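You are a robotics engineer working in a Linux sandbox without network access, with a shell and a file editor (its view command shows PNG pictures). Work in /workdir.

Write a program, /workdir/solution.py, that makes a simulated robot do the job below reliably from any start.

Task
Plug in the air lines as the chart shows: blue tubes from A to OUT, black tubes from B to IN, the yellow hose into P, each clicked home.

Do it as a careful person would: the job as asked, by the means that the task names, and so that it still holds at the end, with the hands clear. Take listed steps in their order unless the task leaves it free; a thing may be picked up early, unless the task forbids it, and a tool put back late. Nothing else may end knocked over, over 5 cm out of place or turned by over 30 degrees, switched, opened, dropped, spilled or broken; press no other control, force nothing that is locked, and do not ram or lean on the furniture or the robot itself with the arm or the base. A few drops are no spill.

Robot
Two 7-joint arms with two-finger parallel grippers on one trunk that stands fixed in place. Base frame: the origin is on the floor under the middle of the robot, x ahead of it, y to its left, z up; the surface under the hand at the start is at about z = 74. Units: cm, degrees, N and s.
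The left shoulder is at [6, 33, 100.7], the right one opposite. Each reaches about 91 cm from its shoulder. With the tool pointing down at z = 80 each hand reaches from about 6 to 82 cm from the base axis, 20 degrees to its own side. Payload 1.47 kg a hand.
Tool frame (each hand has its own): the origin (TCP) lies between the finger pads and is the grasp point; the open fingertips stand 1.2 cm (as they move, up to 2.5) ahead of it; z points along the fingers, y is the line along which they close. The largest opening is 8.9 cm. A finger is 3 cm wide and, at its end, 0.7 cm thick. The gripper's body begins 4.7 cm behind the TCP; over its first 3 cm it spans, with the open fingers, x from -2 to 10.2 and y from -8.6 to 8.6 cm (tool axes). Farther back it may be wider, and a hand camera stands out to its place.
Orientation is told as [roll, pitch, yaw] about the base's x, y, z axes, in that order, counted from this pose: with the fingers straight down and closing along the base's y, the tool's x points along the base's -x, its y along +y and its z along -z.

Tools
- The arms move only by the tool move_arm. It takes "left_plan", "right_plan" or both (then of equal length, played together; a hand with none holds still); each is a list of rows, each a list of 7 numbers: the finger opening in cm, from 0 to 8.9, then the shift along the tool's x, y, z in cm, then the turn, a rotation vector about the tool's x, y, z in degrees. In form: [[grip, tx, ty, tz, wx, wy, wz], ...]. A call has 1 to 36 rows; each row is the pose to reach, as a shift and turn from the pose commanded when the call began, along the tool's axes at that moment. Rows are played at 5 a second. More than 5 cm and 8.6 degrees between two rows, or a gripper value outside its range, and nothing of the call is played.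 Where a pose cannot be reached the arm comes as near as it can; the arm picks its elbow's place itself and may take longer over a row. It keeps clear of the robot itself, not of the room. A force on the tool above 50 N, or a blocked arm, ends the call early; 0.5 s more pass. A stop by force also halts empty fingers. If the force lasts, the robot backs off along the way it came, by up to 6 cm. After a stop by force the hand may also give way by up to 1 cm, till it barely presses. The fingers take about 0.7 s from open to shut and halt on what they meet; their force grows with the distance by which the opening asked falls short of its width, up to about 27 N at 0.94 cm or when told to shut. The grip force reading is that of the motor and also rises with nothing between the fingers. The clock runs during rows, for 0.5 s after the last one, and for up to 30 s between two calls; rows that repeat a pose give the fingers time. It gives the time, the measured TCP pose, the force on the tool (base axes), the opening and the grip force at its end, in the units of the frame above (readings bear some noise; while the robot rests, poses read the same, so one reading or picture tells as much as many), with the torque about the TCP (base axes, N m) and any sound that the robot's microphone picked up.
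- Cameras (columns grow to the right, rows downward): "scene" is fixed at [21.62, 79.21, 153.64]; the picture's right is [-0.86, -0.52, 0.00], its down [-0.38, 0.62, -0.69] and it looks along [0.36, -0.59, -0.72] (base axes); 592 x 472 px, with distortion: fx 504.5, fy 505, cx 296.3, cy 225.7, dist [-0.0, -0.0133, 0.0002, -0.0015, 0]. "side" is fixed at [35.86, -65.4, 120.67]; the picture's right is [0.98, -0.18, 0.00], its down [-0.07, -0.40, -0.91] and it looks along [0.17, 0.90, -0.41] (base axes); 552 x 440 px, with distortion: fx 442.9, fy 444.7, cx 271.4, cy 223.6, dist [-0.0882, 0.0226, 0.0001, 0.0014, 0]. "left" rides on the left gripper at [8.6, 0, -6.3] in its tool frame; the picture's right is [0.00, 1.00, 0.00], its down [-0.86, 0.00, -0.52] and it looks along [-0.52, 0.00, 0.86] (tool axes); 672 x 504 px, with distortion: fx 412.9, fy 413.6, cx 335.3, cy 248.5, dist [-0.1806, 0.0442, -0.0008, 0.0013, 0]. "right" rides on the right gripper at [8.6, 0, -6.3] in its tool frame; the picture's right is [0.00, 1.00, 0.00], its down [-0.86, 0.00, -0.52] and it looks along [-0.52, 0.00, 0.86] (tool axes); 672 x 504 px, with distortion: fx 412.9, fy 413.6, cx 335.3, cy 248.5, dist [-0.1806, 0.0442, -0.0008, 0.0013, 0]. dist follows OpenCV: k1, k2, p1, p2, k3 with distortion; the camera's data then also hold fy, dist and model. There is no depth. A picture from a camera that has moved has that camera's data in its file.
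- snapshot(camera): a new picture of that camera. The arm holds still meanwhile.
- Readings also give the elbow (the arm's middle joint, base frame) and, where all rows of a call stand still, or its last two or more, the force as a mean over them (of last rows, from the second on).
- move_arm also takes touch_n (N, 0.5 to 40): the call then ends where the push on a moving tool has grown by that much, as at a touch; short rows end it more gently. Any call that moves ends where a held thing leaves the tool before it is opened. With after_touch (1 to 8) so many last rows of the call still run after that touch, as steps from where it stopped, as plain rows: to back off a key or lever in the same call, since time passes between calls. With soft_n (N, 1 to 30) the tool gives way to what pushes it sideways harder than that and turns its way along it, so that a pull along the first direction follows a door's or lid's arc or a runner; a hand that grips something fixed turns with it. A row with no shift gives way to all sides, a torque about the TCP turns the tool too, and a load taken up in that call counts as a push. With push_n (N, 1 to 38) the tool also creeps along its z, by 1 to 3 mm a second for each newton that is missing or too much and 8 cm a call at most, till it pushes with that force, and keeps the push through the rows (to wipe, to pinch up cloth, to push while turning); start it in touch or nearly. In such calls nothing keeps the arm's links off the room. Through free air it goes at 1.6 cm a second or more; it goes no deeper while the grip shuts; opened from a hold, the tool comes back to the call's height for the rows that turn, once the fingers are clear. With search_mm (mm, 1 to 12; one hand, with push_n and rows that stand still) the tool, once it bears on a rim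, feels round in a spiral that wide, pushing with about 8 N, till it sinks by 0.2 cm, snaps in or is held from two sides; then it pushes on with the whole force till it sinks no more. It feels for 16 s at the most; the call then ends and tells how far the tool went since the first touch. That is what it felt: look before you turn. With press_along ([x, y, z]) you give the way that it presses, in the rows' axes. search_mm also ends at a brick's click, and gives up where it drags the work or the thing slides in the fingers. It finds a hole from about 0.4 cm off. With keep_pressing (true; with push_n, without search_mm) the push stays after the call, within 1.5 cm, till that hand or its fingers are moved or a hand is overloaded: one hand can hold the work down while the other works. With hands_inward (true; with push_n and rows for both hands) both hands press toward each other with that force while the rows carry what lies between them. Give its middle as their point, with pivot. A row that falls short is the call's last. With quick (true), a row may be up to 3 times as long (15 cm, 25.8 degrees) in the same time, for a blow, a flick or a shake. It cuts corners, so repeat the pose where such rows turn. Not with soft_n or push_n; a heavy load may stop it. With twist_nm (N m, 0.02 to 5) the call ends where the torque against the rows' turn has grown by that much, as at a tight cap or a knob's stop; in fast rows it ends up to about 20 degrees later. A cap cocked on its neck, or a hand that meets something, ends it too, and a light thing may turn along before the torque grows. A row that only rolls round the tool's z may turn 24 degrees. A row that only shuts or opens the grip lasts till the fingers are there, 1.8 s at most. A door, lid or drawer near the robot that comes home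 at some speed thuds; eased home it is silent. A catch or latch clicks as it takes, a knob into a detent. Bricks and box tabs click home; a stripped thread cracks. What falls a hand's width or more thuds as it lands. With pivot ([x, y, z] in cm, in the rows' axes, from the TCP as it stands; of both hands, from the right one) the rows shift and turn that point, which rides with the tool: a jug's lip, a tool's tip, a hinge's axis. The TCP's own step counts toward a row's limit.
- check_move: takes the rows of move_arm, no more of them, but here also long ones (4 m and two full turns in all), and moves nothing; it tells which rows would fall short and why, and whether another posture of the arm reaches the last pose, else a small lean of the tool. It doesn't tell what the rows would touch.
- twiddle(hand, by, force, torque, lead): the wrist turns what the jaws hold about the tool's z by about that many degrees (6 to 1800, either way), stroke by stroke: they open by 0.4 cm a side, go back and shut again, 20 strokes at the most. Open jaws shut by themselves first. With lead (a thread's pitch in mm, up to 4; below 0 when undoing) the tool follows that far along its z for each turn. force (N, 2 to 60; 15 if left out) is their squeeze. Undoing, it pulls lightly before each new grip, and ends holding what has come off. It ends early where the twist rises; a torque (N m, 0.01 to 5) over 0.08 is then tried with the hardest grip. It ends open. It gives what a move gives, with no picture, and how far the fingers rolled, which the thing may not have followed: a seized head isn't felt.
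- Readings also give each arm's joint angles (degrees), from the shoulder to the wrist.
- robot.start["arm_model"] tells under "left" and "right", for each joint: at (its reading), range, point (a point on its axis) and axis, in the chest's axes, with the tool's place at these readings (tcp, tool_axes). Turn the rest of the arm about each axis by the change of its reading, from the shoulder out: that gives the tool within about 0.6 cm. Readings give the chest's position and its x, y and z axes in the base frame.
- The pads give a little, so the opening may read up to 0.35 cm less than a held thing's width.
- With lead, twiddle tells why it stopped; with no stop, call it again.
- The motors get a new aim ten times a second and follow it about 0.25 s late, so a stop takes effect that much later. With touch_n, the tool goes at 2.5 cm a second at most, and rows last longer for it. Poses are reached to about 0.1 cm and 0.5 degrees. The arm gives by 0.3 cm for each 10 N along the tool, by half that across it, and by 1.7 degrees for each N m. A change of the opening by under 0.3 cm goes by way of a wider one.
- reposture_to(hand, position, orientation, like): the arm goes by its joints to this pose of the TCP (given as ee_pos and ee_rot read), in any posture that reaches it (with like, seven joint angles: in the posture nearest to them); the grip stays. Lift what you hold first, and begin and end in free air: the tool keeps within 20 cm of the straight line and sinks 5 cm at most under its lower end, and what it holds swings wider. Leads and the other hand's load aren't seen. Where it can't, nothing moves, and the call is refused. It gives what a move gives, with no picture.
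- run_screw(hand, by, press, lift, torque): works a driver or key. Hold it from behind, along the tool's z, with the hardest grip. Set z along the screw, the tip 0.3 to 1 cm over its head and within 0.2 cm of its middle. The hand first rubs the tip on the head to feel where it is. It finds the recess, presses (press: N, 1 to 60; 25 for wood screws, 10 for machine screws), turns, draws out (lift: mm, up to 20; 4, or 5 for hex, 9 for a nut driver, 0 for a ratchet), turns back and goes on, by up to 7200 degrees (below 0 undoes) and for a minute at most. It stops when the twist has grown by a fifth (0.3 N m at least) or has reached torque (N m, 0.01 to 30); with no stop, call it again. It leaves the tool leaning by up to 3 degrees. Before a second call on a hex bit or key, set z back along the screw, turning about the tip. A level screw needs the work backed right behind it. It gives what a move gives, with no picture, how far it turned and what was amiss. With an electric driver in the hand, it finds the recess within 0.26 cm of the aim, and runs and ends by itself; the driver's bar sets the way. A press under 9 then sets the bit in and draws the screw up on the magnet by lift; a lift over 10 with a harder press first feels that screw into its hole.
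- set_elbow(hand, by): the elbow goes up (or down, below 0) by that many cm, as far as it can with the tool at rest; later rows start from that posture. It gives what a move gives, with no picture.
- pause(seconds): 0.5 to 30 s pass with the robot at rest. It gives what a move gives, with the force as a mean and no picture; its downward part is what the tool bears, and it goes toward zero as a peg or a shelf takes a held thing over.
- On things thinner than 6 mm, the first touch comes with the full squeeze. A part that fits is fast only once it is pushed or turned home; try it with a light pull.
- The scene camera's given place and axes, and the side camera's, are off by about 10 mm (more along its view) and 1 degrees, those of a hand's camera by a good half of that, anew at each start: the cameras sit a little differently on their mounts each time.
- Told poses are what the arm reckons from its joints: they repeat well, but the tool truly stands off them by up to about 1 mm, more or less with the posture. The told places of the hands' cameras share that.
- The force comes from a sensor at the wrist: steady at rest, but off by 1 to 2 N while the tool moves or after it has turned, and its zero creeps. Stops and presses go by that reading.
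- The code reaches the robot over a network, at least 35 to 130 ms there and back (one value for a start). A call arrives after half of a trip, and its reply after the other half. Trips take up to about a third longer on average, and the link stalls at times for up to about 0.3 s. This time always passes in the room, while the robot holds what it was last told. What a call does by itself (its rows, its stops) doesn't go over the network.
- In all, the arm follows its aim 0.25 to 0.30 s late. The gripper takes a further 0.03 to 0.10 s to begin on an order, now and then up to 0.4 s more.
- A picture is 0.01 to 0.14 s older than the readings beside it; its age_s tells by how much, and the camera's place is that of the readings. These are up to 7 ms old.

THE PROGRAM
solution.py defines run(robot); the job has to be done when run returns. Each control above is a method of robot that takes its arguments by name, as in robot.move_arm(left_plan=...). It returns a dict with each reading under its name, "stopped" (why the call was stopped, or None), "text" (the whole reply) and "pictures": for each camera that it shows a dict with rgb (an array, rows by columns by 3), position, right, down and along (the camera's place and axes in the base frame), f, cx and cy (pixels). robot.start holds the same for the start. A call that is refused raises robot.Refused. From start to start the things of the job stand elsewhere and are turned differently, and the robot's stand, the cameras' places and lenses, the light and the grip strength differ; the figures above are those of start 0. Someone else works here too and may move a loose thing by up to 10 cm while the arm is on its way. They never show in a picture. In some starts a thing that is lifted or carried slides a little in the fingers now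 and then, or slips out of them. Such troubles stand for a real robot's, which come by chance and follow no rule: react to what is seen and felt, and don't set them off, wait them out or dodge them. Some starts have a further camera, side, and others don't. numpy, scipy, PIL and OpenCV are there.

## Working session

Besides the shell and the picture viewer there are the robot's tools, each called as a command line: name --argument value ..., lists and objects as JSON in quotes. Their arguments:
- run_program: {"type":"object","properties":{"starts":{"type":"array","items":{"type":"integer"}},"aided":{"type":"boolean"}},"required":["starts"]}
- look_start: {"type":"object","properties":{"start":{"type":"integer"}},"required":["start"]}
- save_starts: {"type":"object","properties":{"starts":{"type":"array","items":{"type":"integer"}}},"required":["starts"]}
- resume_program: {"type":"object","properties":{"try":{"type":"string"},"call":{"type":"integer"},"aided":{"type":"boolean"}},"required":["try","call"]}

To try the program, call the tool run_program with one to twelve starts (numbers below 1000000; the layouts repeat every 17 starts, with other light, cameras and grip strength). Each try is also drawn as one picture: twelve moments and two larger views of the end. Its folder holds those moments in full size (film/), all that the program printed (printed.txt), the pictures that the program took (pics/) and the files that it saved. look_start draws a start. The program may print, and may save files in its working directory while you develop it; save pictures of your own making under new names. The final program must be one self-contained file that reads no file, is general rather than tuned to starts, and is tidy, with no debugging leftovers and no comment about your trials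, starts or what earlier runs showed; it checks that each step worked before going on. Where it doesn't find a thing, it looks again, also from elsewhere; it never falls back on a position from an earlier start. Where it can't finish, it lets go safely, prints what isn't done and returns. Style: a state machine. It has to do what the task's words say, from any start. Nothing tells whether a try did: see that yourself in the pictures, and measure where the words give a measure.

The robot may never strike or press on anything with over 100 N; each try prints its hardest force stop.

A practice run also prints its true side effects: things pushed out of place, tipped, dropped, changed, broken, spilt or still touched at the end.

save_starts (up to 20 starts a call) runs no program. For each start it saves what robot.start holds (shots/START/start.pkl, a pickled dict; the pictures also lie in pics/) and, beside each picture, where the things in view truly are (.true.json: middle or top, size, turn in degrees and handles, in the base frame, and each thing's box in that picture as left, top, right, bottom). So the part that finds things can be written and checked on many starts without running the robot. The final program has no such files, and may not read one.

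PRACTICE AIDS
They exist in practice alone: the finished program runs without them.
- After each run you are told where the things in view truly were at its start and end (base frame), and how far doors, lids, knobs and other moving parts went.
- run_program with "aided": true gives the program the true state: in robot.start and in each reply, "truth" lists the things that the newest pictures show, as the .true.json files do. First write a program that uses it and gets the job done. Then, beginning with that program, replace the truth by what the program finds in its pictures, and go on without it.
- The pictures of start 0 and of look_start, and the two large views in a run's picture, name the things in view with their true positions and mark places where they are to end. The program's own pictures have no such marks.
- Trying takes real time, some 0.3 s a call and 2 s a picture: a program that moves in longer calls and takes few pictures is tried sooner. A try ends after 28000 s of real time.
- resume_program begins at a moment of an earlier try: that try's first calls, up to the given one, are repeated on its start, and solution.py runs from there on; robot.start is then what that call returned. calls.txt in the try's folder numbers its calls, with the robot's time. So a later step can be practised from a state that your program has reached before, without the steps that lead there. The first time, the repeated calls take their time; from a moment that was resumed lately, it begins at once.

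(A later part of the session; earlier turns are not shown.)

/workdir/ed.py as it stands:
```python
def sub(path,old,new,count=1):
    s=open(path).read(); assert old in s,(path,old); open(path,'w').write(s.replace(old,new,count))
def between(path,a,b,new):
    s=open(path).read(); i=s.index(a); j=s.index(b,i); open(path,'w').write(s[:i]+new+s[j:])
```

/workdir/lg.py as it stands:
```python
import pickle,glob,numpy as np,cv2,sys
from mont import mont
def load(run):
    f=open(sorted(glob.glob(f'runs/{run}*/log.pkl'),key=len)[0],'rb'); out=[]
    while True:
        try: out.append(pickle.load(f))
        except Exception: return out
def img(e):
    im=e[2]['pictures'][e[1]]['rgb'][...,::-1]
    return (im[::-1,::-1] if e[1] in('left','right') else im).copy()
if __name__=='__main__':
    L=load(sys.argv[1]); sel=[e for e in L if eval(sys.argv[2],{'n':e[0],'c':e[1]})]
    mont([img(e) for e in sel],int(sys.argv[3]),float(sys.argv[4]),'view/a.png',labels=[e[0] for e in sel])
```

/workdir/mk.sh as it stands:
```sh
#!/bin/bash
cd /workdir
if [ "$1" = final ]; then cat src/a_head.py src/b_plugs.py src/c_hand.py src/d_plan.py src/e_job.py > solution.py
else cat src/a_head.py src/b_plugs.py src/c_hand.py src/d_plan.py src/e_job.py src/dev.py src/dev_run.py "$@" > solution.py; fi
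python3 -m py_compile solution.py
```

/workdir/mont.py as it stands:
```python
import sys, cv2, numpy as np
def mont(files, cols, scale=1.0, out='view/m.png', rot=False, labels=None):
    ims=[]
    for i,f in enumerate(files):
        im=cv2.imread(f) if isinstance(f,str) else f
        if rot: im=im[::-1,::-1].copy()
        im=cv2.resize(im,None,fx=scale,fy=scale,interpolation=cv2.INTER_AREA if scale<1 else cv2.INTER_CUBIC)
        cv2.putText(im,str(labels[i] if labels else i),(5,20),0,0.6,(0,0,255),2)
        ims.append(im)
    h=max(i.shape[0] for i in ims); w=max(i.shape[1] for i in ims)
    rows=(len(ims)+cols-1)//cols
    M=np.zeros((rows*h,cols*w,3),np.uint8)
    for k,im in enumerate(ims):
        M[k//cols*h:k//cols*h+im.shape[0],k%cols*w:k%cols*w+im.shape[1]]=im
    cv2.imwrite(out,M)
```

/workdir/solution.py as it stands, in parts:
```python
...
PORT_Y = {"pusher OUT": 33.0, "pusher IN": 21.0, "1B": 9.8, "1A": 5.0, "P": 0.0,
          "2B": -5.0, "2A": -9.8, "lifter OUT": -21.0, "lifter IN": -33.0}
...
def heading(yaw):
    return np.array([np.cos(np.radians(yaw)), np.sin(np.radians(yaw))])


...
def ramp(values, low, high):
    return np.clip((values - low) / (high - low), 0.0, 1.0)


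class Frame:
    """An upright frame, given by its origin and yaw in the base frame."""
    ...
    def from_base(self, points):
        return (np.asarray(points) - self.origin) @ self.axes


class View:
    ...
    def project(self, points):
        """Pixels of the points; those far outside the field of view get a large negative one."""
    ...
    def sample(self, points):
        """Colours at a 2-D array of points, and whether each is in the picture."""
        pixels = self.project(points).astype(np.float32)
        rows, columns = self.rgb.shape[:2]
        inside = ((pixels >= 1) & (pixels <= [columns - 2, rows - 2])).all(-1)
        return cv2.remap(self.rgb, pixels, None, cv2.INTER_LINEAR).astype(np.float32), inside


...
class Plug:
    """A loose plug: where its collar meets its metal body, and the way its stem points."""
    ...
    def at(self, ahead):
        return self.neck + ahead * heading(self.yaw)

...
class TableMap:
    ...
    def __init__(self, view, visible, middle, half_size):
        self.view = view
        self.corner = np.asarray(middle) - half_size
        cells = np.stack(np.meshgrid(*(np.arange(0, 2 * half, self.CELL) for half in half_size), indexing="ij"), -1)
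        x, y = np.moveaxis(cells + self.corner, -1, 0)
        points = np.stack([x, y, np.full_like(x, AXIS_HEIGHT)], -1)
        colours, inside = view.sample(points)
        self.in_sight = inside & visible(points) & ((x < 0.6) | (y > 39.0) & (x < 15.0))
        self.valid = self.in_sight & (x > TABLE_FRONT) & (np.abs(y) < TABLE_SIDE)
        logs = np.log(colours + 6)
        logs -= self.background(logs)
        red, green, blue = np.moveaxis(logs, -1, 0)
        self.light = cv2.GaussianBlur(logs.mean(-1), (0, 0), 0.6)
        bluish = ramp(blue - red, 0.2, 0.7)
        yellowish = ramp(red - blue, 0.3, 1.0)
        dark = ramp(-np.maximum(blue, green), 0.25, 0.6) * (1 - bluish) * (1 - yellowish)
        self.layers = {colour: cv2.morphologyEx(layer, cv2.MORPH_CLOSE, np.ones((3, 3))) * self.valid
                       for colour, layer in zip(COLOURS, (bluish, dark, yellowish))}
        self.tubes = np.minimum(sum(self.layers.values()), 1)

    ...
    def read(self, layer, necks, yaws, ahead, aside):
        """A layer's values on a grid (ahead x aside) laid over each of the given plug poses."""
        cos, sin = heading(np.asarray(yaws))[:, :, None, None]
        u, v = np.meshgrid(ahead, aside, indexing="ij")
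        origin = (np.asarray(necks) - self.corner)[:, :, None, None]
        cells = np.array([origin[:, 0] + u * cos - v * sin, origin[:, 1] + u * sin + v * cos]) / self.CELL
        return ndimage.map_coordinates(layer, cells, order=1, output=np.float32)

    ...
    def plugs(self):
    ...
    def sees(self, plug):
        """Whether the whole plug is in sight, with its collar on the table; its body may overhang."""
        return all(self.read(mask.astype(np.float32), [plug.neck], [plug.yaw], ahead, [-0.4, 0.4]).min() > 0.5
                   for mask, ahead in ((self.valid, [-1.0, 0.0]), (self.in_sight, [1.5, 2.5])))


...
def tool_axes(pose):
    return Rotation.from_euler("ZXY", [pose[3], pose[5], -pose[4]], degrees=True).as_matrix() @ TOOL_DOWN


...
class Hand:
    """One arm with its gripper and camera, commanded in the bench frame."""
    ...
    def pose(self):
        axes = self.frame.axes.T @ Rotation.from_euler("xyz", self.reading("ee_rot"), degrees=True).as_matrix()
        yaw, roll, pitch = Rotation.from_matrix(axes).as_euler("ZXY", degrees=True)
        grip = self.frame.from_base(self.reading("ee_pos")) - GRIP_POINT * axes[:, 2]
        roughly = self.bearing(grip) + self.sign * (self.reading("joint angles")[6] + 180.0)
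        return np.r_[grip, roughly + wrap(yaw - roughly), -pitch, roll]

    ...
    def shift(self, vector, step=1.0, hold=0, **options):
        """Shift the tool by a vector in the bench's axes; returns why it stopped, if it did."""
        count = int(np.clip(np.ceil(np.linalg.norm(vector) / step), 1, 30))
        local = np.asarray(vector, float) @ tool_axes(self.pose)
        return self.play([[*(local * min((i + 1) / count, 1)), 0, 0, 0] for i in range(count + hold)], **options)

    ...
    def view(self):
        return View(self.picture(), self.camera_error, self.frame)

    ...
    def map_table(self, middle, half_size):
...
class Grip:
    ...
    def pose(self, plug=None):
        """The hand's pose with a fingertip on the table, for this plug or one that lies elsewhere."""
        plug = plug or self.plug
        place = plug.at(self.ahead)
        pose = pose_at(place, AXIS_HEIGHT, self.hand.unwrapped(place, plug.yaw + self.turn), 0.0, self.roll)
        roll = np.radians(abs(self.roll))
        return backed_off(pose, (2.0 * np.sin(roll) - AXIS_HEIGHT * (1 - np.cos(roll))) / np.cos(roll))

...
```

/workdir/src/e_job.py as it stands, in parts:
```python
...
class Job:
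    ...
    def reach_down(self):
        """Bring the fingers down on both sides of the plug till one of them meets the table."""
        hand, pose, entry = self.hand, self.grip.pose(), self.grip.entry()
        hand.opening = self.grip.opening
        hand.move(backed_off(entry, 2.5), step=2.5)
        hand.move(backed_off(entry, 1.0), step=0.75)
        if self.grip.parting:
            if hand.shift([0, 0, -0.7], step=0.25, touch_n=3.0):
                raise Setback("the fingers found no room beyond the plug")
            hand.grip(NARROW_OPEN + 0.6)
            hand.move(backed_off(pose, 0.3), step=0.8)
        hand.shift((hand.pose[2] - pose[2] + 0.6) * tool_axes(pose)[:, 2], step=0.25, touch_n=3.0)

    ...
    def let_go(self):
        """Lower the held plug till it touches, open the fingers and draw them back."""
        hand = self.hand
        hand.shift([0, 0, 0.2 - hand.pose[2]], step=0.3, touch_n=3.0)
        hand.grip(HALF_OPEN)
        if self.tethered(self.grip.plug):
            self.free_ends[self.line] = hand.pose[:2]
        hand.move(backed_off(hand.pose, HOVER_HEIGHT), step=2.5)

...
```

```bash
cd /workdir && for r in 039 040 041 042; do echo "--- $r"; python3 sh.py $r | grep -v '^seen' | sed 's/seen .*//' | grep -E 'grip|!!|landing' | grep -v '^== CHOOSE  # [0-9]* grip' | cut -c1-230; done; grep -n -B6 -A8 "50 N\|above 50\|force on the tool was" runs/040_start70/dev.txt | cut -c1-330 | head -60
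```

```text
--- 039
== PICK  # 5 grip right ('black', [-26.8, -31.2], -86, 0.8) 1.05 0.0 0.0 PART room 0.7 strain 0.0 -> lifter IN depth -0.06
== PICK  # 32 grip left ('black', [-28.1, 27.4], 104, 0.67) 1.05 0.0 0.0  room 1.15 strain 0.0 -> 1B depth -0.09
== LAY_OUT  # 38 landing [-18.8  41.5]
--- 040
== PICK  # 17 grip right ('black', [-29.4, -36.5], 98, 0.81) -2.4 0 0.0  room 0.8 strain 0.0 -> ('black', [-24.9, -36.5], 98, 0.81) depth -0.06
== PICK  # 40 grip right ('black', [-29.5, -38.0], 110, 0.72) 1.05 0 0  room 0.06 strain 0.0 -> ('black', [-25.5, -36.9], 110, 0.72) depth 0.72
== PICK  # 63 grip right ('black', [-29.5, -38.4], 111, 0.8) -2.4 0 0.0  room 1.07 strain 0.0 -> ('black', [-23.3, -24.2], 111, 0.8) depth -0.05
== PICK  # 86 grip left ('black', [-22.3, -24.1], 81, 0.9) 1.05 0.0 0.0  room 1.15 strain 0.0 -> 1B depth 0.0
== LAY_OUT  # 92 landing [-18.8  41.5]
== PICK  # 107 grip left ('black', [-20.9, 39.4], 76, 0.49) 1.05 0.0 0.0  room 0.85 strain 0.0 -> pusher IN depth -0.02
--- 041
== PICK  # 43 grip left ('blue', [-24.0, 33.5], 124, 0.31) -2.4 0 0.0  room 1.04 strain 0.0 -> ('blue', [-19.5, 35.0], 124, 0.31) depth -0.03
== PICK  # 59 grip left ('blue', [-23.5, 34.6], 124, 0.62) 1.05 0 0  room 0.1 strain 0.0 -> ('blue', [-31.4, 42.6], 124, 0.62) depth 0.56
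== PICK  # 87 grip left ('blue', [-32.3, 42.5], 147, 0.59) 1.05 0.0 0.0  room 1.04 strain 0.0 -> 1A depth 0.01
== LAY_OUT  # 93 landing [-20.   32.7]
== PICK  # 115 grip left ('blue', [-20.9, 32.6], 70, 0.76) 1.05 0.0 0.0  room 0.85 strain 0.0 -> pusher OUT depth 0.02
--- 042
== PICK  # 24 grip left ('blue', [-35.6, 29.4], 124, 0.6) 1.05 0.0 0.0  room 1.05 strain 0.0 -> pusher OUT depth 0.03
== PICK  # 45 grip left ('black', [-11.6, 41.7], 82, 0.68) 1.05 0.0 0.0  room 1.05 strain 0.0 -> 2B depth -0.02
== LAY_OUT  # 51 landing [-18.8 -36.7]
31-  #24 t=580.7 real=46 r n=2 [31.19, -30.75, 77.58] [-0.1, -0.1, 97.7] F [-0.3, 0.3, 0.1] w 2.83 0.1 q [-36, -24, 53, 170, 39, 30, 61]  
32-  #25 t=582.6 real=48 r n=7 [31.25, -30.84, 76.49] [0.2, 0.3, 97.8] F [0.0, -0.3, 2.1] w 2.83 0.0 q [-37, -19, 53, 171, 36, 25, 63] stopped in row 7 (right hand): the force on the tool changed by as much as was asked; the commanded pose now lies on the row's line, as far along as t {'stopped in row 7 (right hand)': "the force
33-  #26 t=584.3 real=52 r n=3 [31.17, -30.78, 76.49] [0.2, 0.3, 97.8] F [0.18, 0.08, 0.17] w 0.51 28.4 q [-37, -19, 53, 171, 36, 26, 63]  
34-grip right ('black', [-29.4, -36.5], 98, 0.81) -2.4 0 0.0  room 0.8 strain 0.0 -> ('black', [-24.9, -36.5], 98, 0.81) depth -0.06
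35-== PUT_DOWN ['1A', '2A', '2B', 'lifter IN', 'lifter OUT', 'pusher OUT']
36-  #27 t=586.2 real=55 r n=6 [35.71, -30.84, 77.59] [-0.1, -0.2, 97.4] F [0.1, 0.2, -0.2] w 0.51 28.1 q [-46, -13, 56, 163, 25, 26, 69]  
37:  #28 t=587.9 real=58 r n=6 [35.63, -30.78, 76.52] [-0.2, -0.2, 97.4] F [-0.1, -0.2, -0.2] w 0.51 27.7 q [-49, -9, 59, 164, 21, 22, 72] stopped in row 6 (right hand): the force on the tool passed its limit at 50 N (the readings are from after the stop); the commanded pose is now the me {'stops so far': '1, the hardest at 50 N
38:  #29 t=589.6 real=61 r n=3 [35.65, -30.78, 76.53] [-0.2, -0.1, 97.4] F [-0.2, -0.12, -0.2] w 5.0 0.2 q [-49, -9, 59, 164, 21, 22, 72]  {'stops so far': '1, the hardest at 50 N'}
39:  #30 t=591.5 real=63 r n=6 [35.63, -30.86, 88.98] [-0.3, -0.1, 97.3] F [0.0, -0.1, -0.1] w 5.0 0.1 q [-36, -37, 40, 156, 28, 57, 64]  {'stops so far': '1, the hardest at 50 N'}
40-== SURVEY ['1A', '2A', '2B', 'lifter IN', 'lifter OUT', 'pusher OUT']
41:  #31 t=597.2 real=66 r n=25 [30.91, -57.55, 103.07] [-0.2, 0.0, -97.6] F [-0.1, 0.1, 0.0] w 5.0 0.2 q [-16, -28, -23, 130, -11, 76, -117]  {'stops so far': '1, the hardest at 50 N'}
42:  #32 t=598.9 real=67 r n=5 [29.92, -61.99, 104.7] [0.1, 0.2, -69.8] F [0.3, 0.3, -0.2] w 5.0 0.2 q [-11, -24, -32, 123, -13, 78, -149]  {'stops so far': '1, the hardest at 50 N'}
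43:  #33 t=600.2 real=68 r n=0 [29.92, -61.96, 104.74] [0.1, 0.2, -69.9] F [0.3, -0.2, -0.2] w 5.0 0.0 q [-33, -21, -15, 124, -5, 77, -156]  {'stops so far': '1, the hardest at 50 N'}
44:  #34 t=605.2 real=71 l n=21 [34.59, -11.99, 110.72] [0.2, 0.0, 0.3] F [-0.7, -2.1, 0.1] w 8.88 0.1 q [11, 21, 60, 78, -18, 92, -110]  {'stops so far': '1, the hardest at 50 N'}
45:  #35 t=608.0 real=73 l n=0 [34.58, -11.92, 110.78] [0.2, 0.1, 0.3] F [-0.4, -1.9, -0.1] w 8.88 0.1 q [56, 12, 2, 78, 0, 90, -122]  {'stops so far': '1, the hardest at 50 N'}
46-  #36 snap left [('blu', [58.8, -11.0, 79.8], 0, 90), ('blu', [58.8, 0.2, 79.8], -1, 91), ('bla', [30.4, -28.1, 74.7], 113, 89), ('bla', [58.2, -25.5, 74.7], 66, 89), ('blu', [58.9, 43.0, 79.8], 1, 90), ('blu', [58.8, 15.0, 79.8], -1, 91), ('bla', [58.8, -23.0, 79.8], 0, 89), ('bla', [58.8, 5.0, 79.7], 0, 92), ('yel', [31.2, 
47:  #37 t=611.5 real=77 l n=9 [34.61, 15.94, 110.76] [0.0, 0.0, 0.2] F [-0.9, -2.0, -0.1] w 8.88 0.1 q [45, -28, -11, 120, -5, 88, -144]  {'stops so far': '1, the hardest at 50 N'}
48-  #38 snap left [('blu', [58.8, -11.0, 79.8], 0, 90), ('blu', [58.8, 0.2, 79.8], -1, 91), ('bla', [30.4, -28.1, 74.7], 113, 89), ('bla', [58.2, -25.5, 74.7], 66, 89), ('blu', [58.9, 43.0, 79.8], 1, 90), ('blu', [58.8, 15.0, 79.8], -1, 91), ('bla', [58.8, -23.0, 79.8], 0, 89), ('bla', [58.8, 5.0, 79.7], 0, 92), ('yel', [31.2, 
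49:  #39 t=615.5 real=81 l n=15 [43.09, 45.6, 106.78] [-0.1, -0.2, 89.9] F [-0.1, 0.2, 0.5] w 8.88 0.1 q [15, -20, -28, 118, -10, 80, -100]  {'stops so far': '1, the hardest at 50 N'}
50-  #40 snap left [('blu', [58.8, -11.0, 79.8], 0, 90), ('blu', [58.8, 0.2, 79.8], -1, 91), ('bla', [30.4, -28.1, 74.7], 113, 89), ('bla', [58.2, -25.5, 74.7], 66, 89), ('blu', [58.9, 43.0, 79.8], 1, 90), ('blu', [58.8, 15.0, 79.8], -1, 91), ('bla', [58.8, -23.0, 79.8], 0, 89), ('bla', [58.8, 5.0, 79.7], 0, 92), ('yel', [31.2, 
51-seen [('yellow', [-28.6, -28.1], 74, 0.78), ('black', [-1.6, -35.4], 69, 0.77), ('black', [-29.5, -38.0], 110, 0.72)]
52-== CHOOSE ['1A', '2A', '2B', 'lifter IN', 'lifter OUT', 'pusher OUT']
53-grip right ('black', [-29.5, -38.0], 110, 0.72) 1.05 0 0  room 0.06 strain 0.0 -> ('black', [-25.5, -36.9], 110, 0.72) depth -0.06
54-== PICK ['1A', '2A', '2B', 'lifter IN', 'lifter OUT', 'pusher OUT']
55:  #41 t=618.8 real=86 l n=8 [30.03, 61.97, 104.7] [0.1, 0.3, 70.0] F [-0.6, -0.6, 0.6] w 8.88 0.1 q [9, -32, -46, 122, -23, 82, -139]  {'stops so far': '1, the hardest at 50 N'}
56:  #42 t=620.5 real=88 l n=0 [30.08, 61.92, 104.68] [0.1, 0.2, 69.9] F [-0.1, -0.4, 0.3] w 8.88 0.1 q [-33, -20, -14, 124, -5, 77, -156]  {'stops so far': '1, the hardest at 50 N'}
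57:  #43 t=626.6 real=91 r n=25 [30.68, -31.47, 93.64] [0.0, 0.1, 123.7] F [0.3, -0.3, -0.4] w 2.81 0.0 q [-49, -64, 43, 156, 38, 82, 23]  {'stops so far': '1, the hardest at 50 N'}
58:  #44 t=627.8 real=92 r n=3 [30.75, -28.86, 89.09] [0.1, -0.1, 109.4] F [0.0, 0.0, -0.4] w 2.81 0.1 q [-48, -67, 53, 160, 48, 79, 38]  {'stops so far': '1, the hardest at 50 N'}
59-  #45 snap right [('blu', [58.8, -11.0, 79.8], 0, 90), ('blu', [58.8, 0.2, 79.8], -1, 91), ('bla', [30.4, -28.1, 74.7], 113, 89), ('bla', [58.2, -25.5, 74.7], 66, 89), ('blu', [58.9, 43.0, 79.8], 1, 90), ('blu', [58.8, 15.0, 79.8], -1, 91), ('bla', [58.8, -23.0, 79.8], 0, 89), ('bla', [58.8, 5.0, 79.7], 0, 92), ('yel', [31.2,
60:  #46 t=630.1 real=95 r n=5 [30.78, -28.88, 79.05] [0.0, -0.1, 109.5] F [-0.1, 0.3, -0.2] w 2.81 0.0 q [-31, -29, 51, 170, 40, 36, 53]  {'stops so far': '1, the hardest at 50 N'}
61:  #47 t=631.4 real=97 r n=3 [30.78, -28.88, 77.58] [0.0, -0.1, 109.5] F [-0.3, -0.1, -0.1] w 2.81 0.0 q [-30, -23, 51, 171, 38, 30, 54]  {'stops so far': '1, the hardest at 50 N'}
62:  #48 t=632.8 real=98 r n=7 [30.84, -28.87, 77.26] [0.0, -0.1, 109.5] F [0.1, -0.1, 1.1] w 2.81 1.1 q [-30, -21, 50, 171, 36, 28, 55] stopped in row 4 (right hand): the force on the tool changed by as much as was asked; the commanded pose now lies on the row's line, as far along as t {'stops so far': '1, the hardest at 50 N',
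63:  #49 t=634.3 real=100 r n=3 [30.8, -28.86, 77.27] [-0.1, -0.1, 109.5] F [0.12, 0.05, 0.55] w 1.4 27.6 q [-30, -22, 50, 171, 37, 28, 55]  {'stops so far': '1, the hardest at 50 N'}
64-grip right ('black', [-29.5, -38.0], 110, 0.72) 1.05 0 0  room 0.06 strain 0.0 -> ('black', [-25.5, -36.9], 110, 0.72) depth 0.72
65-== PUT_DOWN ['1A', '2A', '2B', 'lifter IN', 'lifter OUT', 'pusher OUT']
66:  #50 t=636.1 real=104 r n=6 [34.7, -27.75, 77.54] [-0.1, 0.2, 109.5] F [0.0, -0.3, -0.4] w 1.4 28.0 q [-40, -14, 57, 164, 27, 26, 62]  {'stops so far': '1, the hardest at 50 N'}
67:  #51 t=637.3 real=106 r n=6 [34.79, -27.73, 77.26] [-0.2, 0.2, 109.5] F [0.1, 0.0, 0.1] w 1.4 27.8 q [-41, -13, 58, 164, 26, 25, 63] stopped in row 3 (right hand): the force on the tool changed by as much as was asked; the commanded pose now lies on the row's line, as far along as t {'stops so far': '1, the hardest at 50 N',
68:  #52 t=639.0 real=108 r n=3 [34.79, -27.73, 77.26] [-0.2, 0.2, 109.5] F [0.06, 0.0, 0.07] w 4.97 0.0 q [-41, -13, 58, 164, 26, 25, 62]  {'stops so far': '1, the hardest at 50 N'}
69:  #53 t=640.7 real=110 r n=5 [34.73, -27.68, 89.74] [-0.3, 0.2, 109.5] F [0.4, -0.1, 0.0] w 4.97 0.0 q [-30, -40, 40, 156, 28, 59, 58]  {'stops so far': '1, the hardest at 50 N'}
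70-== SURVEY ['1A', '2A', '2B', 'lifter IN', 'lifter OUT', 'pusher OUT']
71:  #54 t=646.4 real=114 r n=25 [30.44, -59.35, 103.94] [-0.2, 0.0, -83.9] F [0.3, 0.1, -0.3] w 4.97 0.1 q [-8, -28, -31, 127, -14, 78, -130]  {'stops so far': '1, the hardest at 50 N'}
72:  #55 t=647.7 real=115 r n=3 [30.06, -62.03, 104.8] [-0.1, 0.1, -69.8] F [0.2, -0.2, 0.1] w 4.97 0.1 q [-5, -26, -37, 123, -15, 79, -146]  {'stops so far': '1, the hardest at 50 N'}
73:  #56 t=649.1 real=116 r n=0 [30.07, -62.07, 104.78] [-0.1, 0.0, -69.9] F [0.1, -0.2, 0.2] w 4.97 0.0 q [-33, -20, -14, 123, -5, 77, -156]  {'stops so far': '1, the hardest at 50 N'}
74:  #57 t=654.2 real=120 l n=21 [34.65, -11.99, 110.81] [0.0, 0.1, 0.2] F [-0.5, -2.8, 0.7] w 8.88 0.1 q [12, 20, 59, 78, -17, 92, -111]  {'stops so far': '1, the hardest at 50 N'}
75:  #58 t=656.1 real=121 l n=0 [34.6, -12.06, 110.89] [0.0, 0.0, 0.1] F [-1.0, -2.2, 0.2] w 8.88 0.1 q [56, 12, 2, 78, 0, 90, -122]  {'stops so far': '1, the hardest at 50 N'}
76-  #59 snap left [('blu', [58.8, -11.0, 79.8], 0, 90), ('blu', [58.8, 0.2, 79.8], -1, 91), ('bla', [30.4, -28.5, 74.7], 115, 89), ('bla', [58.4, -25.4, 74.7], 68, 88), ('blu', [58.9, 43.0, 79.8], 1, 90), ('blu', [58.8, 15.0, 79.8], -1, 91), ('bla', [58.8, -23.0, 79.8], 0, 89), ('bla', [58.8, 5.0, 79.7], 0, 92), ('yel', [31.2, 
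77:  #60 t=659.1 real=124 l n=10 [34.55, 16.09, 110.74] [0.0, 0.0, 0.1] F [-0.7, -1.9, 0.4] w 8.88 0.1 q [45, -28, -10, 120, -5, 88, -144]  {'stops so far': '1, the hardest at 50 N'}
78-  #61 snap left [('blu', [58.8, -11.0, 79.8], 0, 90), ('blu', [58.8, 0.2, 79.8], -1, 91), ('bla', [30.4, -28.5, 74.7], 115, 89), ('bla', [58.4, -25.4, 74.7], 68, 88), ('blu', [58.9, 43.0, 79.8], 1, 90), ('blu', [58.8, 15.0, 79.8], -1, 91), ('bla', [58.8, -23.0, 79.8], 0, 89), ('bla', [58.8, 5.0, 79.7], 0, 92), ('yel', [31.2, 
79:  #62 t=663.0 real=129 l n=15 [42.98, 45.6, 106.76] [-0.1, 0.1, 90.2] F [-0.1, -0.3, 0.5] w 8.88 0.1 q [15, -20, -28, 118, -9, 80, -100]  {'stops so far': '1, the hardest at 50 N'}
80-  #63 snap left [('blu', [58.8, -11.0, 79.8], 0, 90), ('blu', [58.8, 0.2, 79.8], -1, 91), ('bla', [30.4, -28.5, 74.7], 115, 89), ('bla', [58.4, -25.4, 74.7], 68, 88), ('blu', [58.9, 43.0, 79.8], 1, 90), ('blu', [58.8, 15.0, 79.8], -1, 91), ('bla', [58.8, -23.0, 79.8], 0, 89), ('bla', [58.8, 5.0, 79.7], 0, 92), ('yel', [31.2, 
81-seen [('black', [-29.5, -38.4], 111, 0.8), ('yellow', [-28.6, -28.0], 75, 0.78), ('black', [-1.7, -35.3], 69, 0.75)]
82-== CHOOSE ['1A', '2A', '2B', 'lifter IN', 'lifter OUT', 'pusher OUT']
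83-grip right ('black', [-29.5, -38.4], 111, 0.8) -2.4 0 0.0  room 1.07 strain 0.0 -> ('black', [-23.3, -24.2], 111, 0.8) depth 0.72
84-== PICK ['1A', '2A', '2B', 'lifter IN', 'lifter OUT', 'pusher OUT']
85:  #64 t=666.2 real=133 l n=8 [30.01, 61.99, 104.81] [0.3, 0.2, 69.9] F [0.1, -0.2, -0.1] w 8.88 0.0 q [9, -32, -46, 122, -23, 82, -139]  {'stops so far': '1, the hardest at 50 N'}
86:  #65 t=668.0 real=134 l n=0 [30.06, 61.93, 104.76] [0.3, 0.0, 69.8] F [0.0, -0.5, 0.3] w 8.88 0.1 q [-33, -21, -14, 124, -5, 77, -156]  {'stops so far': '1, the hardest at 50 N'}
87:  #66 t=673.9 real=138 r n=25 [31.87, -34.69, 93.8] [0.2, 0.1, 125.0] F [-0.1, -0.2, 0.1] w 2.75 0.2 q [-51, -56, 40, 155, 33, 76, 20]  {'stops so far': '1, the hardest at 50 N'}
88:  #67 t=675.1 real=139 r n=3 [32.09, -32.3, 89.1] [-0.1, -0.1, 110.9] F [0.2, -0.3, 0.4] w 2.75 0.1 q [-51, -57, 50, 160, 43, 71, 34]  {'stops so far': '1, the hardest at 50 N'}
89-  #68 snap right [('blu', [58.8, -11.0, 79.8], 0, 90), ('blu', [58.8, 0.2, 79.8], -1, 91), ('bla', [30.4, -28.5, 74.7], 115, 89), ('bla', [58.4, -25.4, 74.7], 68, 88), ('blu', [58.9, 43.0, 79.8], 1, 90), ('blu', [58.8, 15.0, 79.8], -1, 91), ('bla', [58.8, -23.0, 79.8], 0, 89), ('bla', [58.8, 5.0, 79.7], 0, 92), ('yel', [31.2,
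90:  #69 t=677.2 real=141 r n=5 [32.11, -32.36, 78.98] [-0.1, -0.1, 111.0] F [0.1, 0.0, 0.1] w 2.75 0.2 q [-51, -34, 64, 167, 50, 41, 35]  {'stops so far': '1, the hardest at 50 N'}
```

```bash
cd /workdir && python3 - <<'EOF'
from ed import *
sub('src/e_job.py',"hand.shift([0, 0, 0.2 - hand.pose[2]], step=0.3, touch_n=3.0)","hand.shift([0, 0, 0.2 - hand.pose[2]], step=0.15, touch_n=3.0)")
sub('src/e_job.py',"* tool_axes(pose)[:, 2], step=0.25, touch_n=3.0)","* tool_axes(pose)[:, 2], step=0.16, touch_n=3.0)")
EOF
./mk.sh final; cat > t_miss.py <<'EOF'
import sys,re,glob,ast,numpy as np,cv2
from lg import load
from mont import mont
from solution import *
class R: start={}
ims=[];labels=[]
for run in [r[5:] for p in sys.argv[1:] for r in sorted(glob.glob('runs/'+p))]:
    T=open(f'runs/{run}/dev.txt').read().split('\n'); L=None
    for i,l in enumerate(T):
        if l.startswith('landing'):
            free=np.array([float(v) for v in l.split('[')[1].split(']')[0].split()])
            j=next((k for k in range(i,len(T)) if T[k].startswith('seen')),None)
            if j is None or not T[j+2].startswith('== SURVEY'): continue
            k=next(k for k in range(i+2,j) if ' snap ' in T[k]); n=int(T[k].split()[0][1:])
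            L=L or {e[0]:e for e in load(run)}; e=L[n]; m=e[3]
            h=Hand(R,e[1]); h.frame=Frame(m['origin'],m['yaw']); h.camera_error=m['errors'][e[1]]; h.reply=e[2]; h.picture=lambda:e[2]['pictures'][e[1]]
            tm=h.map_table(free,(15.,15.)); P=tm.plugs()
            nxt=next(t for t in T[j+1:] if t.startswith('seen'))
            print(run,n,free,[(p.colour,p.at(1.95).round(1).tolist(),round(p.yaw),round(p.score,2)) for p in P],'| next',[t for t in ast.literal_eval(nxt[5:]) if np.linalg.norm(t[1]-free)<14])
            x,y=np.meshgrid(free[0]+np.arange(12,-12,-.08),free[1]+np.arange(12,-12,-.08),indexing='ij')
            ims.append(tm.view.sample(np.stack([x,y,np.full_like(x,.75)],-1))[0].astype(np.uint8)[...,::-1].copy()); labels.append(run[4:])
mont(ims,4,1.0,'view/a.png',labels=labels); print('drawn')
EOF
python3 t_miss.py '031*' '038*' '025*'
```

```text
031_start103 255 [-22.4  36. ] [('black', [-34.0, 35.1], 122, 0.49)] | next [('black', [-34.1, 35.2], 122, 0.61)]
031_start105 131 [-24.1  33.7] [('blue', [-30.1, 30.9], 98, 0.31), ('black', [-11.6, 41.5], 86, 0.61)] | next [('blue', [-30.0, 30.8], 96, 0.61)]
031_start111 278 [-22.4  36. ] [('black', [-29.7, 36.5], 96, 0.3)] | next [('black', [-29.8, 36.1], 98, 0.54)]
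031_start112 245 [-24.5  30.3] [] | next [('black', [-28.4, 35.4], 92, 0.58)]
031_start113 253 [-13.9  37.1] [('black', [-17.0, 37.6], 63, 0.42)] | next [('black', [-17.3, 37.1], 63, 0.73)]
038_start71 168 [-24.5  25.5] [('blue', [-35.6, 29.4], 124, 0.53)] | next []
038_start78 369 [-24.5  30.3] [('black', [-29.4, 36.4], 104, 0.23)] | next [('black', [-29.3, 36.3], 105, 0.65)]
038_start79 309 [-13.9  37.1] [('black', [-16.7, 37.4], 58, 0.4)] | next [('black', [-16.7, 37.3], 58, 0.67)]
025_start30 221 [-21.5  40.1] [('black', [-10.1, 38.2], 50, 0.76)] | next [('black', [-10.1, 38.2], 46, 0.81)]
drawn
```

View /workdir/view/a.png

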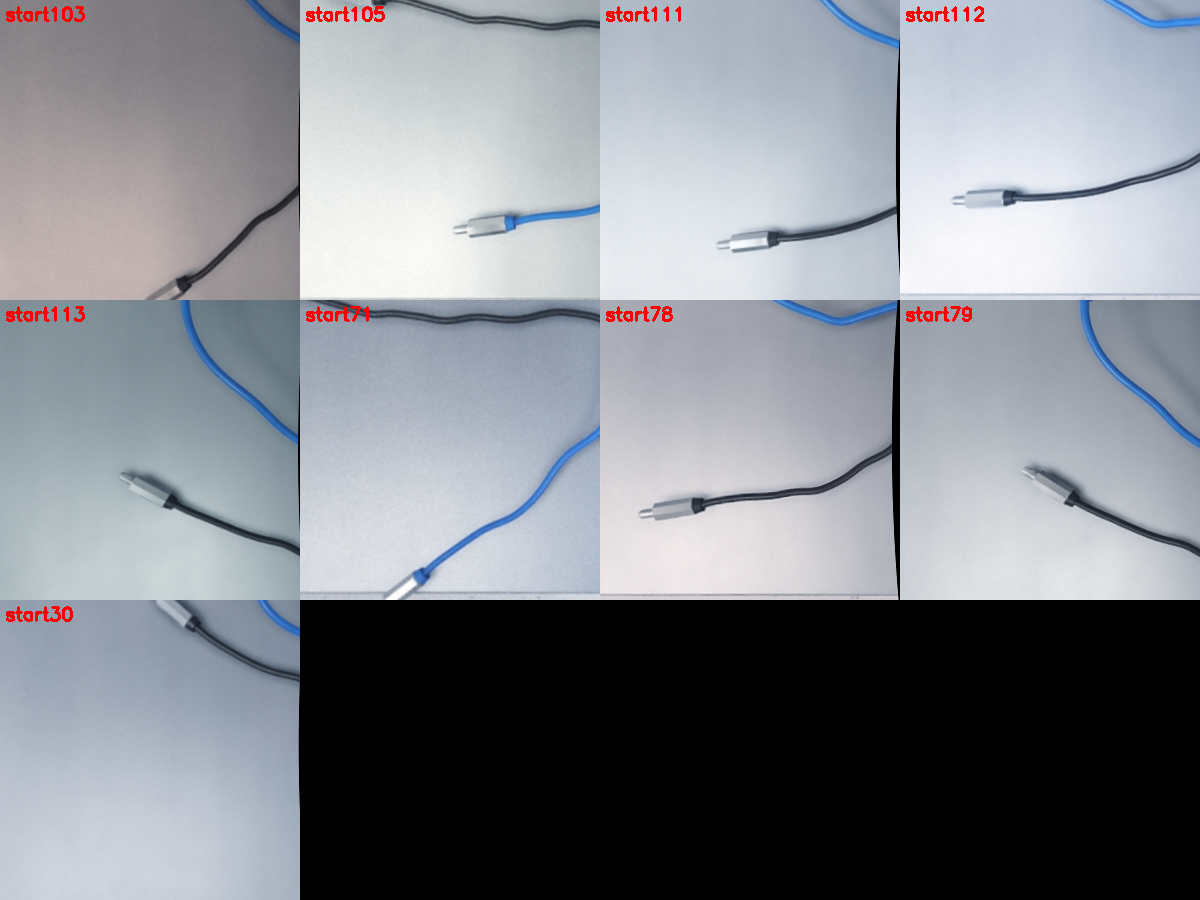

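```bash
cd /workdir && cat > t_eval.py <<'EOF'
import sys,glob,pickle,os,numpy as np,cv2,types
from multiprocessing import Pool
from lg import load
cv2.setNumThreads(1)
SRC=open('solution.py').read()
OLD="dark = ramp(-np.maximum(blue, green), 0.25, 0.6)"
def variant(name):
    s=SRC
    if name!='base':
        ch,c=name.split(':'); e={'max':'-np.maximum(blue, green)','mean':'-self.light','min':'-logs.min(-1)'}[ch]
        assert OLD in s
        s=s.replace(OLD,f"dark = ramp(-np.maximum(blue, green) / np.maximum(cv2.dilate(({e}) * self.valid, np.ones((61, 61))) / {c}, 1.0), 0.25, 0.6)")
    m=types.ModuleType('m'+str(abs(hash(name)))); sys.modules[m.__name__]=m; exec(s,m.__dict__); return m
V={n:variant(n) for n in sys.argv[1].split(',')}
class R: start={}
def one(run):
    out=[]; last=None
    for e in load(run):
        if e[1] not in('left','right') or not e[3] or 'truth' not in e[2]: continue
        m=e[3]; res={}
        for name,M in V.items():
            h=M.Hand(R,e[1]); h.frame=M.Frame(m['origin'],m['yaw']); h.camera_error=m['errors'][e[1]]; h.reply=e[2]; h.picture=lambda:e[2]['pictures'][e[1]]
            p=h.pose
            if p[2]<20 or abs(p[4])>20 or (e[0]%2 and p[2]>25): break
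            eye=p[:2]-8.6*M.heading(p[3]); tm=h.map_table((-16.5,eye[1]+15*M.heading(p[3])[1]),(23.5,33.0)); P=tm.plugs(); used=set()
            for t in e[2]['truth']:
                if 'plug' not in t['name']: continue
                c=h.frame.from_base(t['centre']); col=t['name'].split()[0]
                if c[2]>1.2: continue
                yaw=t['yaw']+90; cand=[M.Plug(col,c[:2]-1.95*M.heading(y),y,1) for y in (yaw,yaw+180)]
                if not all(tm.sees(q) for q in cand): 
                    used|={id(q) for q in P if np.linalg.norm(q.at(1.95)-c[:2])<1.5}; continue
                hit=[q for q in P if q.colour==col and np.linalg.norm(q.at(1.95)-c[:2])<1.2]; used|={id(q) for q in hit}
                q=max(hit,key=lambda q:q.score) if hit else None
                out.append((name,'T',run,e[0],col,q.score if q else 0,np.linalg.norm(q.at(1.95)-c[:2]) if q else np.nan,abs((q.yaw-yaw+90)%180-90) if q else np.nan))
            seated=[tm.view.project([-3.3,y,5.8]) for y in M.PORT_Y.values()]
            for q in P:
                if id(q) not in used and q.score>0.3 and (abs(q.yaw)>45 or min(np.linalg.norm(tm.view.project([*q.neck,.75])-s) for s in seated)>25):
                    out.append((name,'F',run,e[0],q.colour,q.score,*q.neck))
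    return out
runs=[r[5:] for p in sys.argv[2:] for r in sorted(glob.glob('runs/'+p))]
with Pool(2) as P: O=[o for r in P.map(one,runs,1) for o in r]
pickle.dump(O,open('eval.pkl','wb'))
for name in V:
    for col in ('blue','black','yellow'):
        T=np.array([o[5:] for o in O if o[0]==name and o[1]=='T' and o[4]==col],float); F=[o for o in O if o[0]==name and o[1]=='F' and o[4]==col]; ok=T[:,0]>.3
        print(f'{name:9}{col:7} n {len(T)} recall {ok.mean():.3f} score pct5,10,25,50 {np.percentile(T[:,0],[5,10,25,50]).round(2)} pos95 {np.percentile(T[ok,1],95):.2f} yaw95 {np.percentile(T[ok,2],95):.1f} false {len(F)} {sorted((round(o[5],2) for o in F),reverse=True)[:6]}')
EOF
time python3 t_eval.py base,mean:0.95,mean:0.75 '038*' '025*'
```

```text
base     blue    n 309 recall 0.935 score pct5,10,25,50 [0.28 0.33 0.64 0.74] pos95 0.34 yaw95 3.0 false 3 [0.89, 0.85, 0.84]
base     black   n 632 recall 0.935 score pct5,10,25,50 [0.26 0.43 0.61 0.7 ] pos95 0.35 yaw95 3.5 false 4 [0.33, 0.33, 0.32, 0.31]
base     yellow  n 122 recall 1.000 score pct5,10,25,50 [0.65 0.68 0.72 0.75] pos95 0.30 yaw95 2.5 false 2 [0.83, 0.76]
mean:0.95blue    n 309 recall 0.955 score pct5,10,25,50 [0.3  0.34 0.65 0.74] pos95 0.35 yaw95 3.2 false 3 [0.89, 0.85, 0.84]
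mean:0.95black   n 632 recall 0.924 score pct5,10,25,50 [0.22 0.35 0.56 0.67] pos95 0.37 yaw95 4.0 false 1 [0.34]
mean:0.95yellow  n 122 recall 1.000 score pct5,10,25,50 [0.65 0.68 0.72 0.75] pos95 0.30 yaw95 2.5 false 2 [0.83, 0.76]
mean:0.75blue    n 309 recall 0.968 score pct5,10,25,50 [0.32 0.4  0.66 0.74] pos95 0.35 yaw95 3.5 false 3 [0.89, 0.85, 0.84]
mean:0.75black   n 632 recall 0.772 score pct5,10,25,50 [0.   0.   0.32 0.45] pos95 0.38 yaw95 4.0 false 0 []
mean:0.75yellow  n 122 recall 1.000 score pct5,10,25,50 [0.65 0.68 0.72 0.75] pos95 0.30 yaw95 2.5 false 2 [0.83, 0.76]
real	3m5.406s
user	5m37.766s
sys	0m21.623s
```

```bash
cd /workdir && python3 - <<'EOF'
import pickle
O=pickle.load(open('eval.pkl','rb'))
for o in O:
    if o[0]=='base' and o[1]=='F': print(o[2:5],[round(float(v),2) for v in o[5:]])
from ed import *
between('t_eval.py',"        s=s.replace(OLD,","    m=types","""        s=s.replace("        self.tubes = np.minimum(sum(self.layers.values()), 1)\\n",f"        self.tubes = np.minimum(sum(self.layers.values()), 1)\\n        strict = ramp(-np.maximum(blue, green) / np.maximum(cv2.dilate(({e}) * self.valid, np.ones((61, 61))) / {c}, 1.0), 0.25, 0.6)\\n        self.solid = np.minimum(self.layers['blue']+self.layers['yellow']+np.minimum(self.layers['black'],cv2.morphologyEx(strict, cv2.MORPH_CLOSE, np.ones((3, 3)))),1)\\n").replace("body = self.read(self.tubes,","body = self.read(self.solid,")
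""")
EOF
time python3 t_eval.py mean:0.95,mean:0.8,mean:0.7 '038*' '025*'
```

```text
('038_start72', 346, 'yellow') [0.76, -19.05, -19.25]
('038_start72', 348, 'yellow') [0.83, -19.16, -19.65]
('038_start75', 356, 'black') [0.31, -20.37, -10.09]
('038_start79', 229, 'black') [0.33, -26.24, -20.51]
('025_start32', 44, 'black') [0.33, -13.62, 3.11]
('025_start32', 172, 'black') [0.32, -10.66, 22.47]
('025_start67', 141, 'blue') [0.89, -17.49, 32.42]
('025_start67', 146, 'blue') [0.84, -17.32, 32.56]
('025_start67', 148, 'blue') [0.85, -17.64, 32.46]
mean:0.95blue    n 309 recall 0.955 score pct5,10,25,50 [0.3  0.34 0.65 0.74] pos95 0.35 yaw95 3.2 false 3 [0.89, 0.85, 0.84]
mean:0.95black   n 632 recall 0.946 score pct5,10,25,50 [0.28 0.48 0.64 0.7 ] pos95 0.37 yaw95 3.5 false 3 [0.34, 0.33, 0.32]
mean:0.95yellow  n 122 recall 1.000 score pct5,10,25,50 [0.65 0.68 0.72 0.75] pos95 0.30 yaw95 2.5 false 2 [0.83, 0.76]
mean:0.8 blue    n 309 recall 0.964 score pct5,10,25,50 [0.32 0.38 0.66 0.74] pos95 0.35 yaw95 3.5 false 3 [0.89, 0.85, 0.84]
mean:0.8 black   n 632 recall 0.946 score pct5,10,25,50 [0.28 0.48 0.64 0.7 ] pos95 0.38 yaw95 3.5 false 4 [0.36, 0.36, 0.32, 0.32]
mean:0.8 yellow  n 122 recall 1.000 score pct5,10,25,50 [0.65 0.68 0.72 0.75] pos95 0.30 yaw95 2.5 false 2 [0.83, 0.76]
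mean:0.7 blue    n 309 recall 0.971 score pct5,10,25,50 [0.32 0.42 0.67 0.74] pos95 0.35 yaw95 3.5 false 3 [0.89, 0.85, 0.84]
mean:0.7 black   n 632 recall 0.949 score pct5,10,25,50 [0.3  0.49 0.64 0.71] pos95 0.38 yaw95 3.5 false 10 [0.4, 0.4, 0.35, 0.34, 0.33, 0.32]
mean:0.7 yellow  n 122 recall 1.000 score pct5,10,25,50 [0.65 0.68 0.72 0.75] pos95 0.30 yaw95 2.5 false 2 [0.83, 0.76]
real	2m43.582s
user	5m1.691s
sys	0m17.140s
```

```bash
cd /workdir && ./mk.sh && rm -rf src_v043 && cp -r src src_v043
```

```text
(no output)
```

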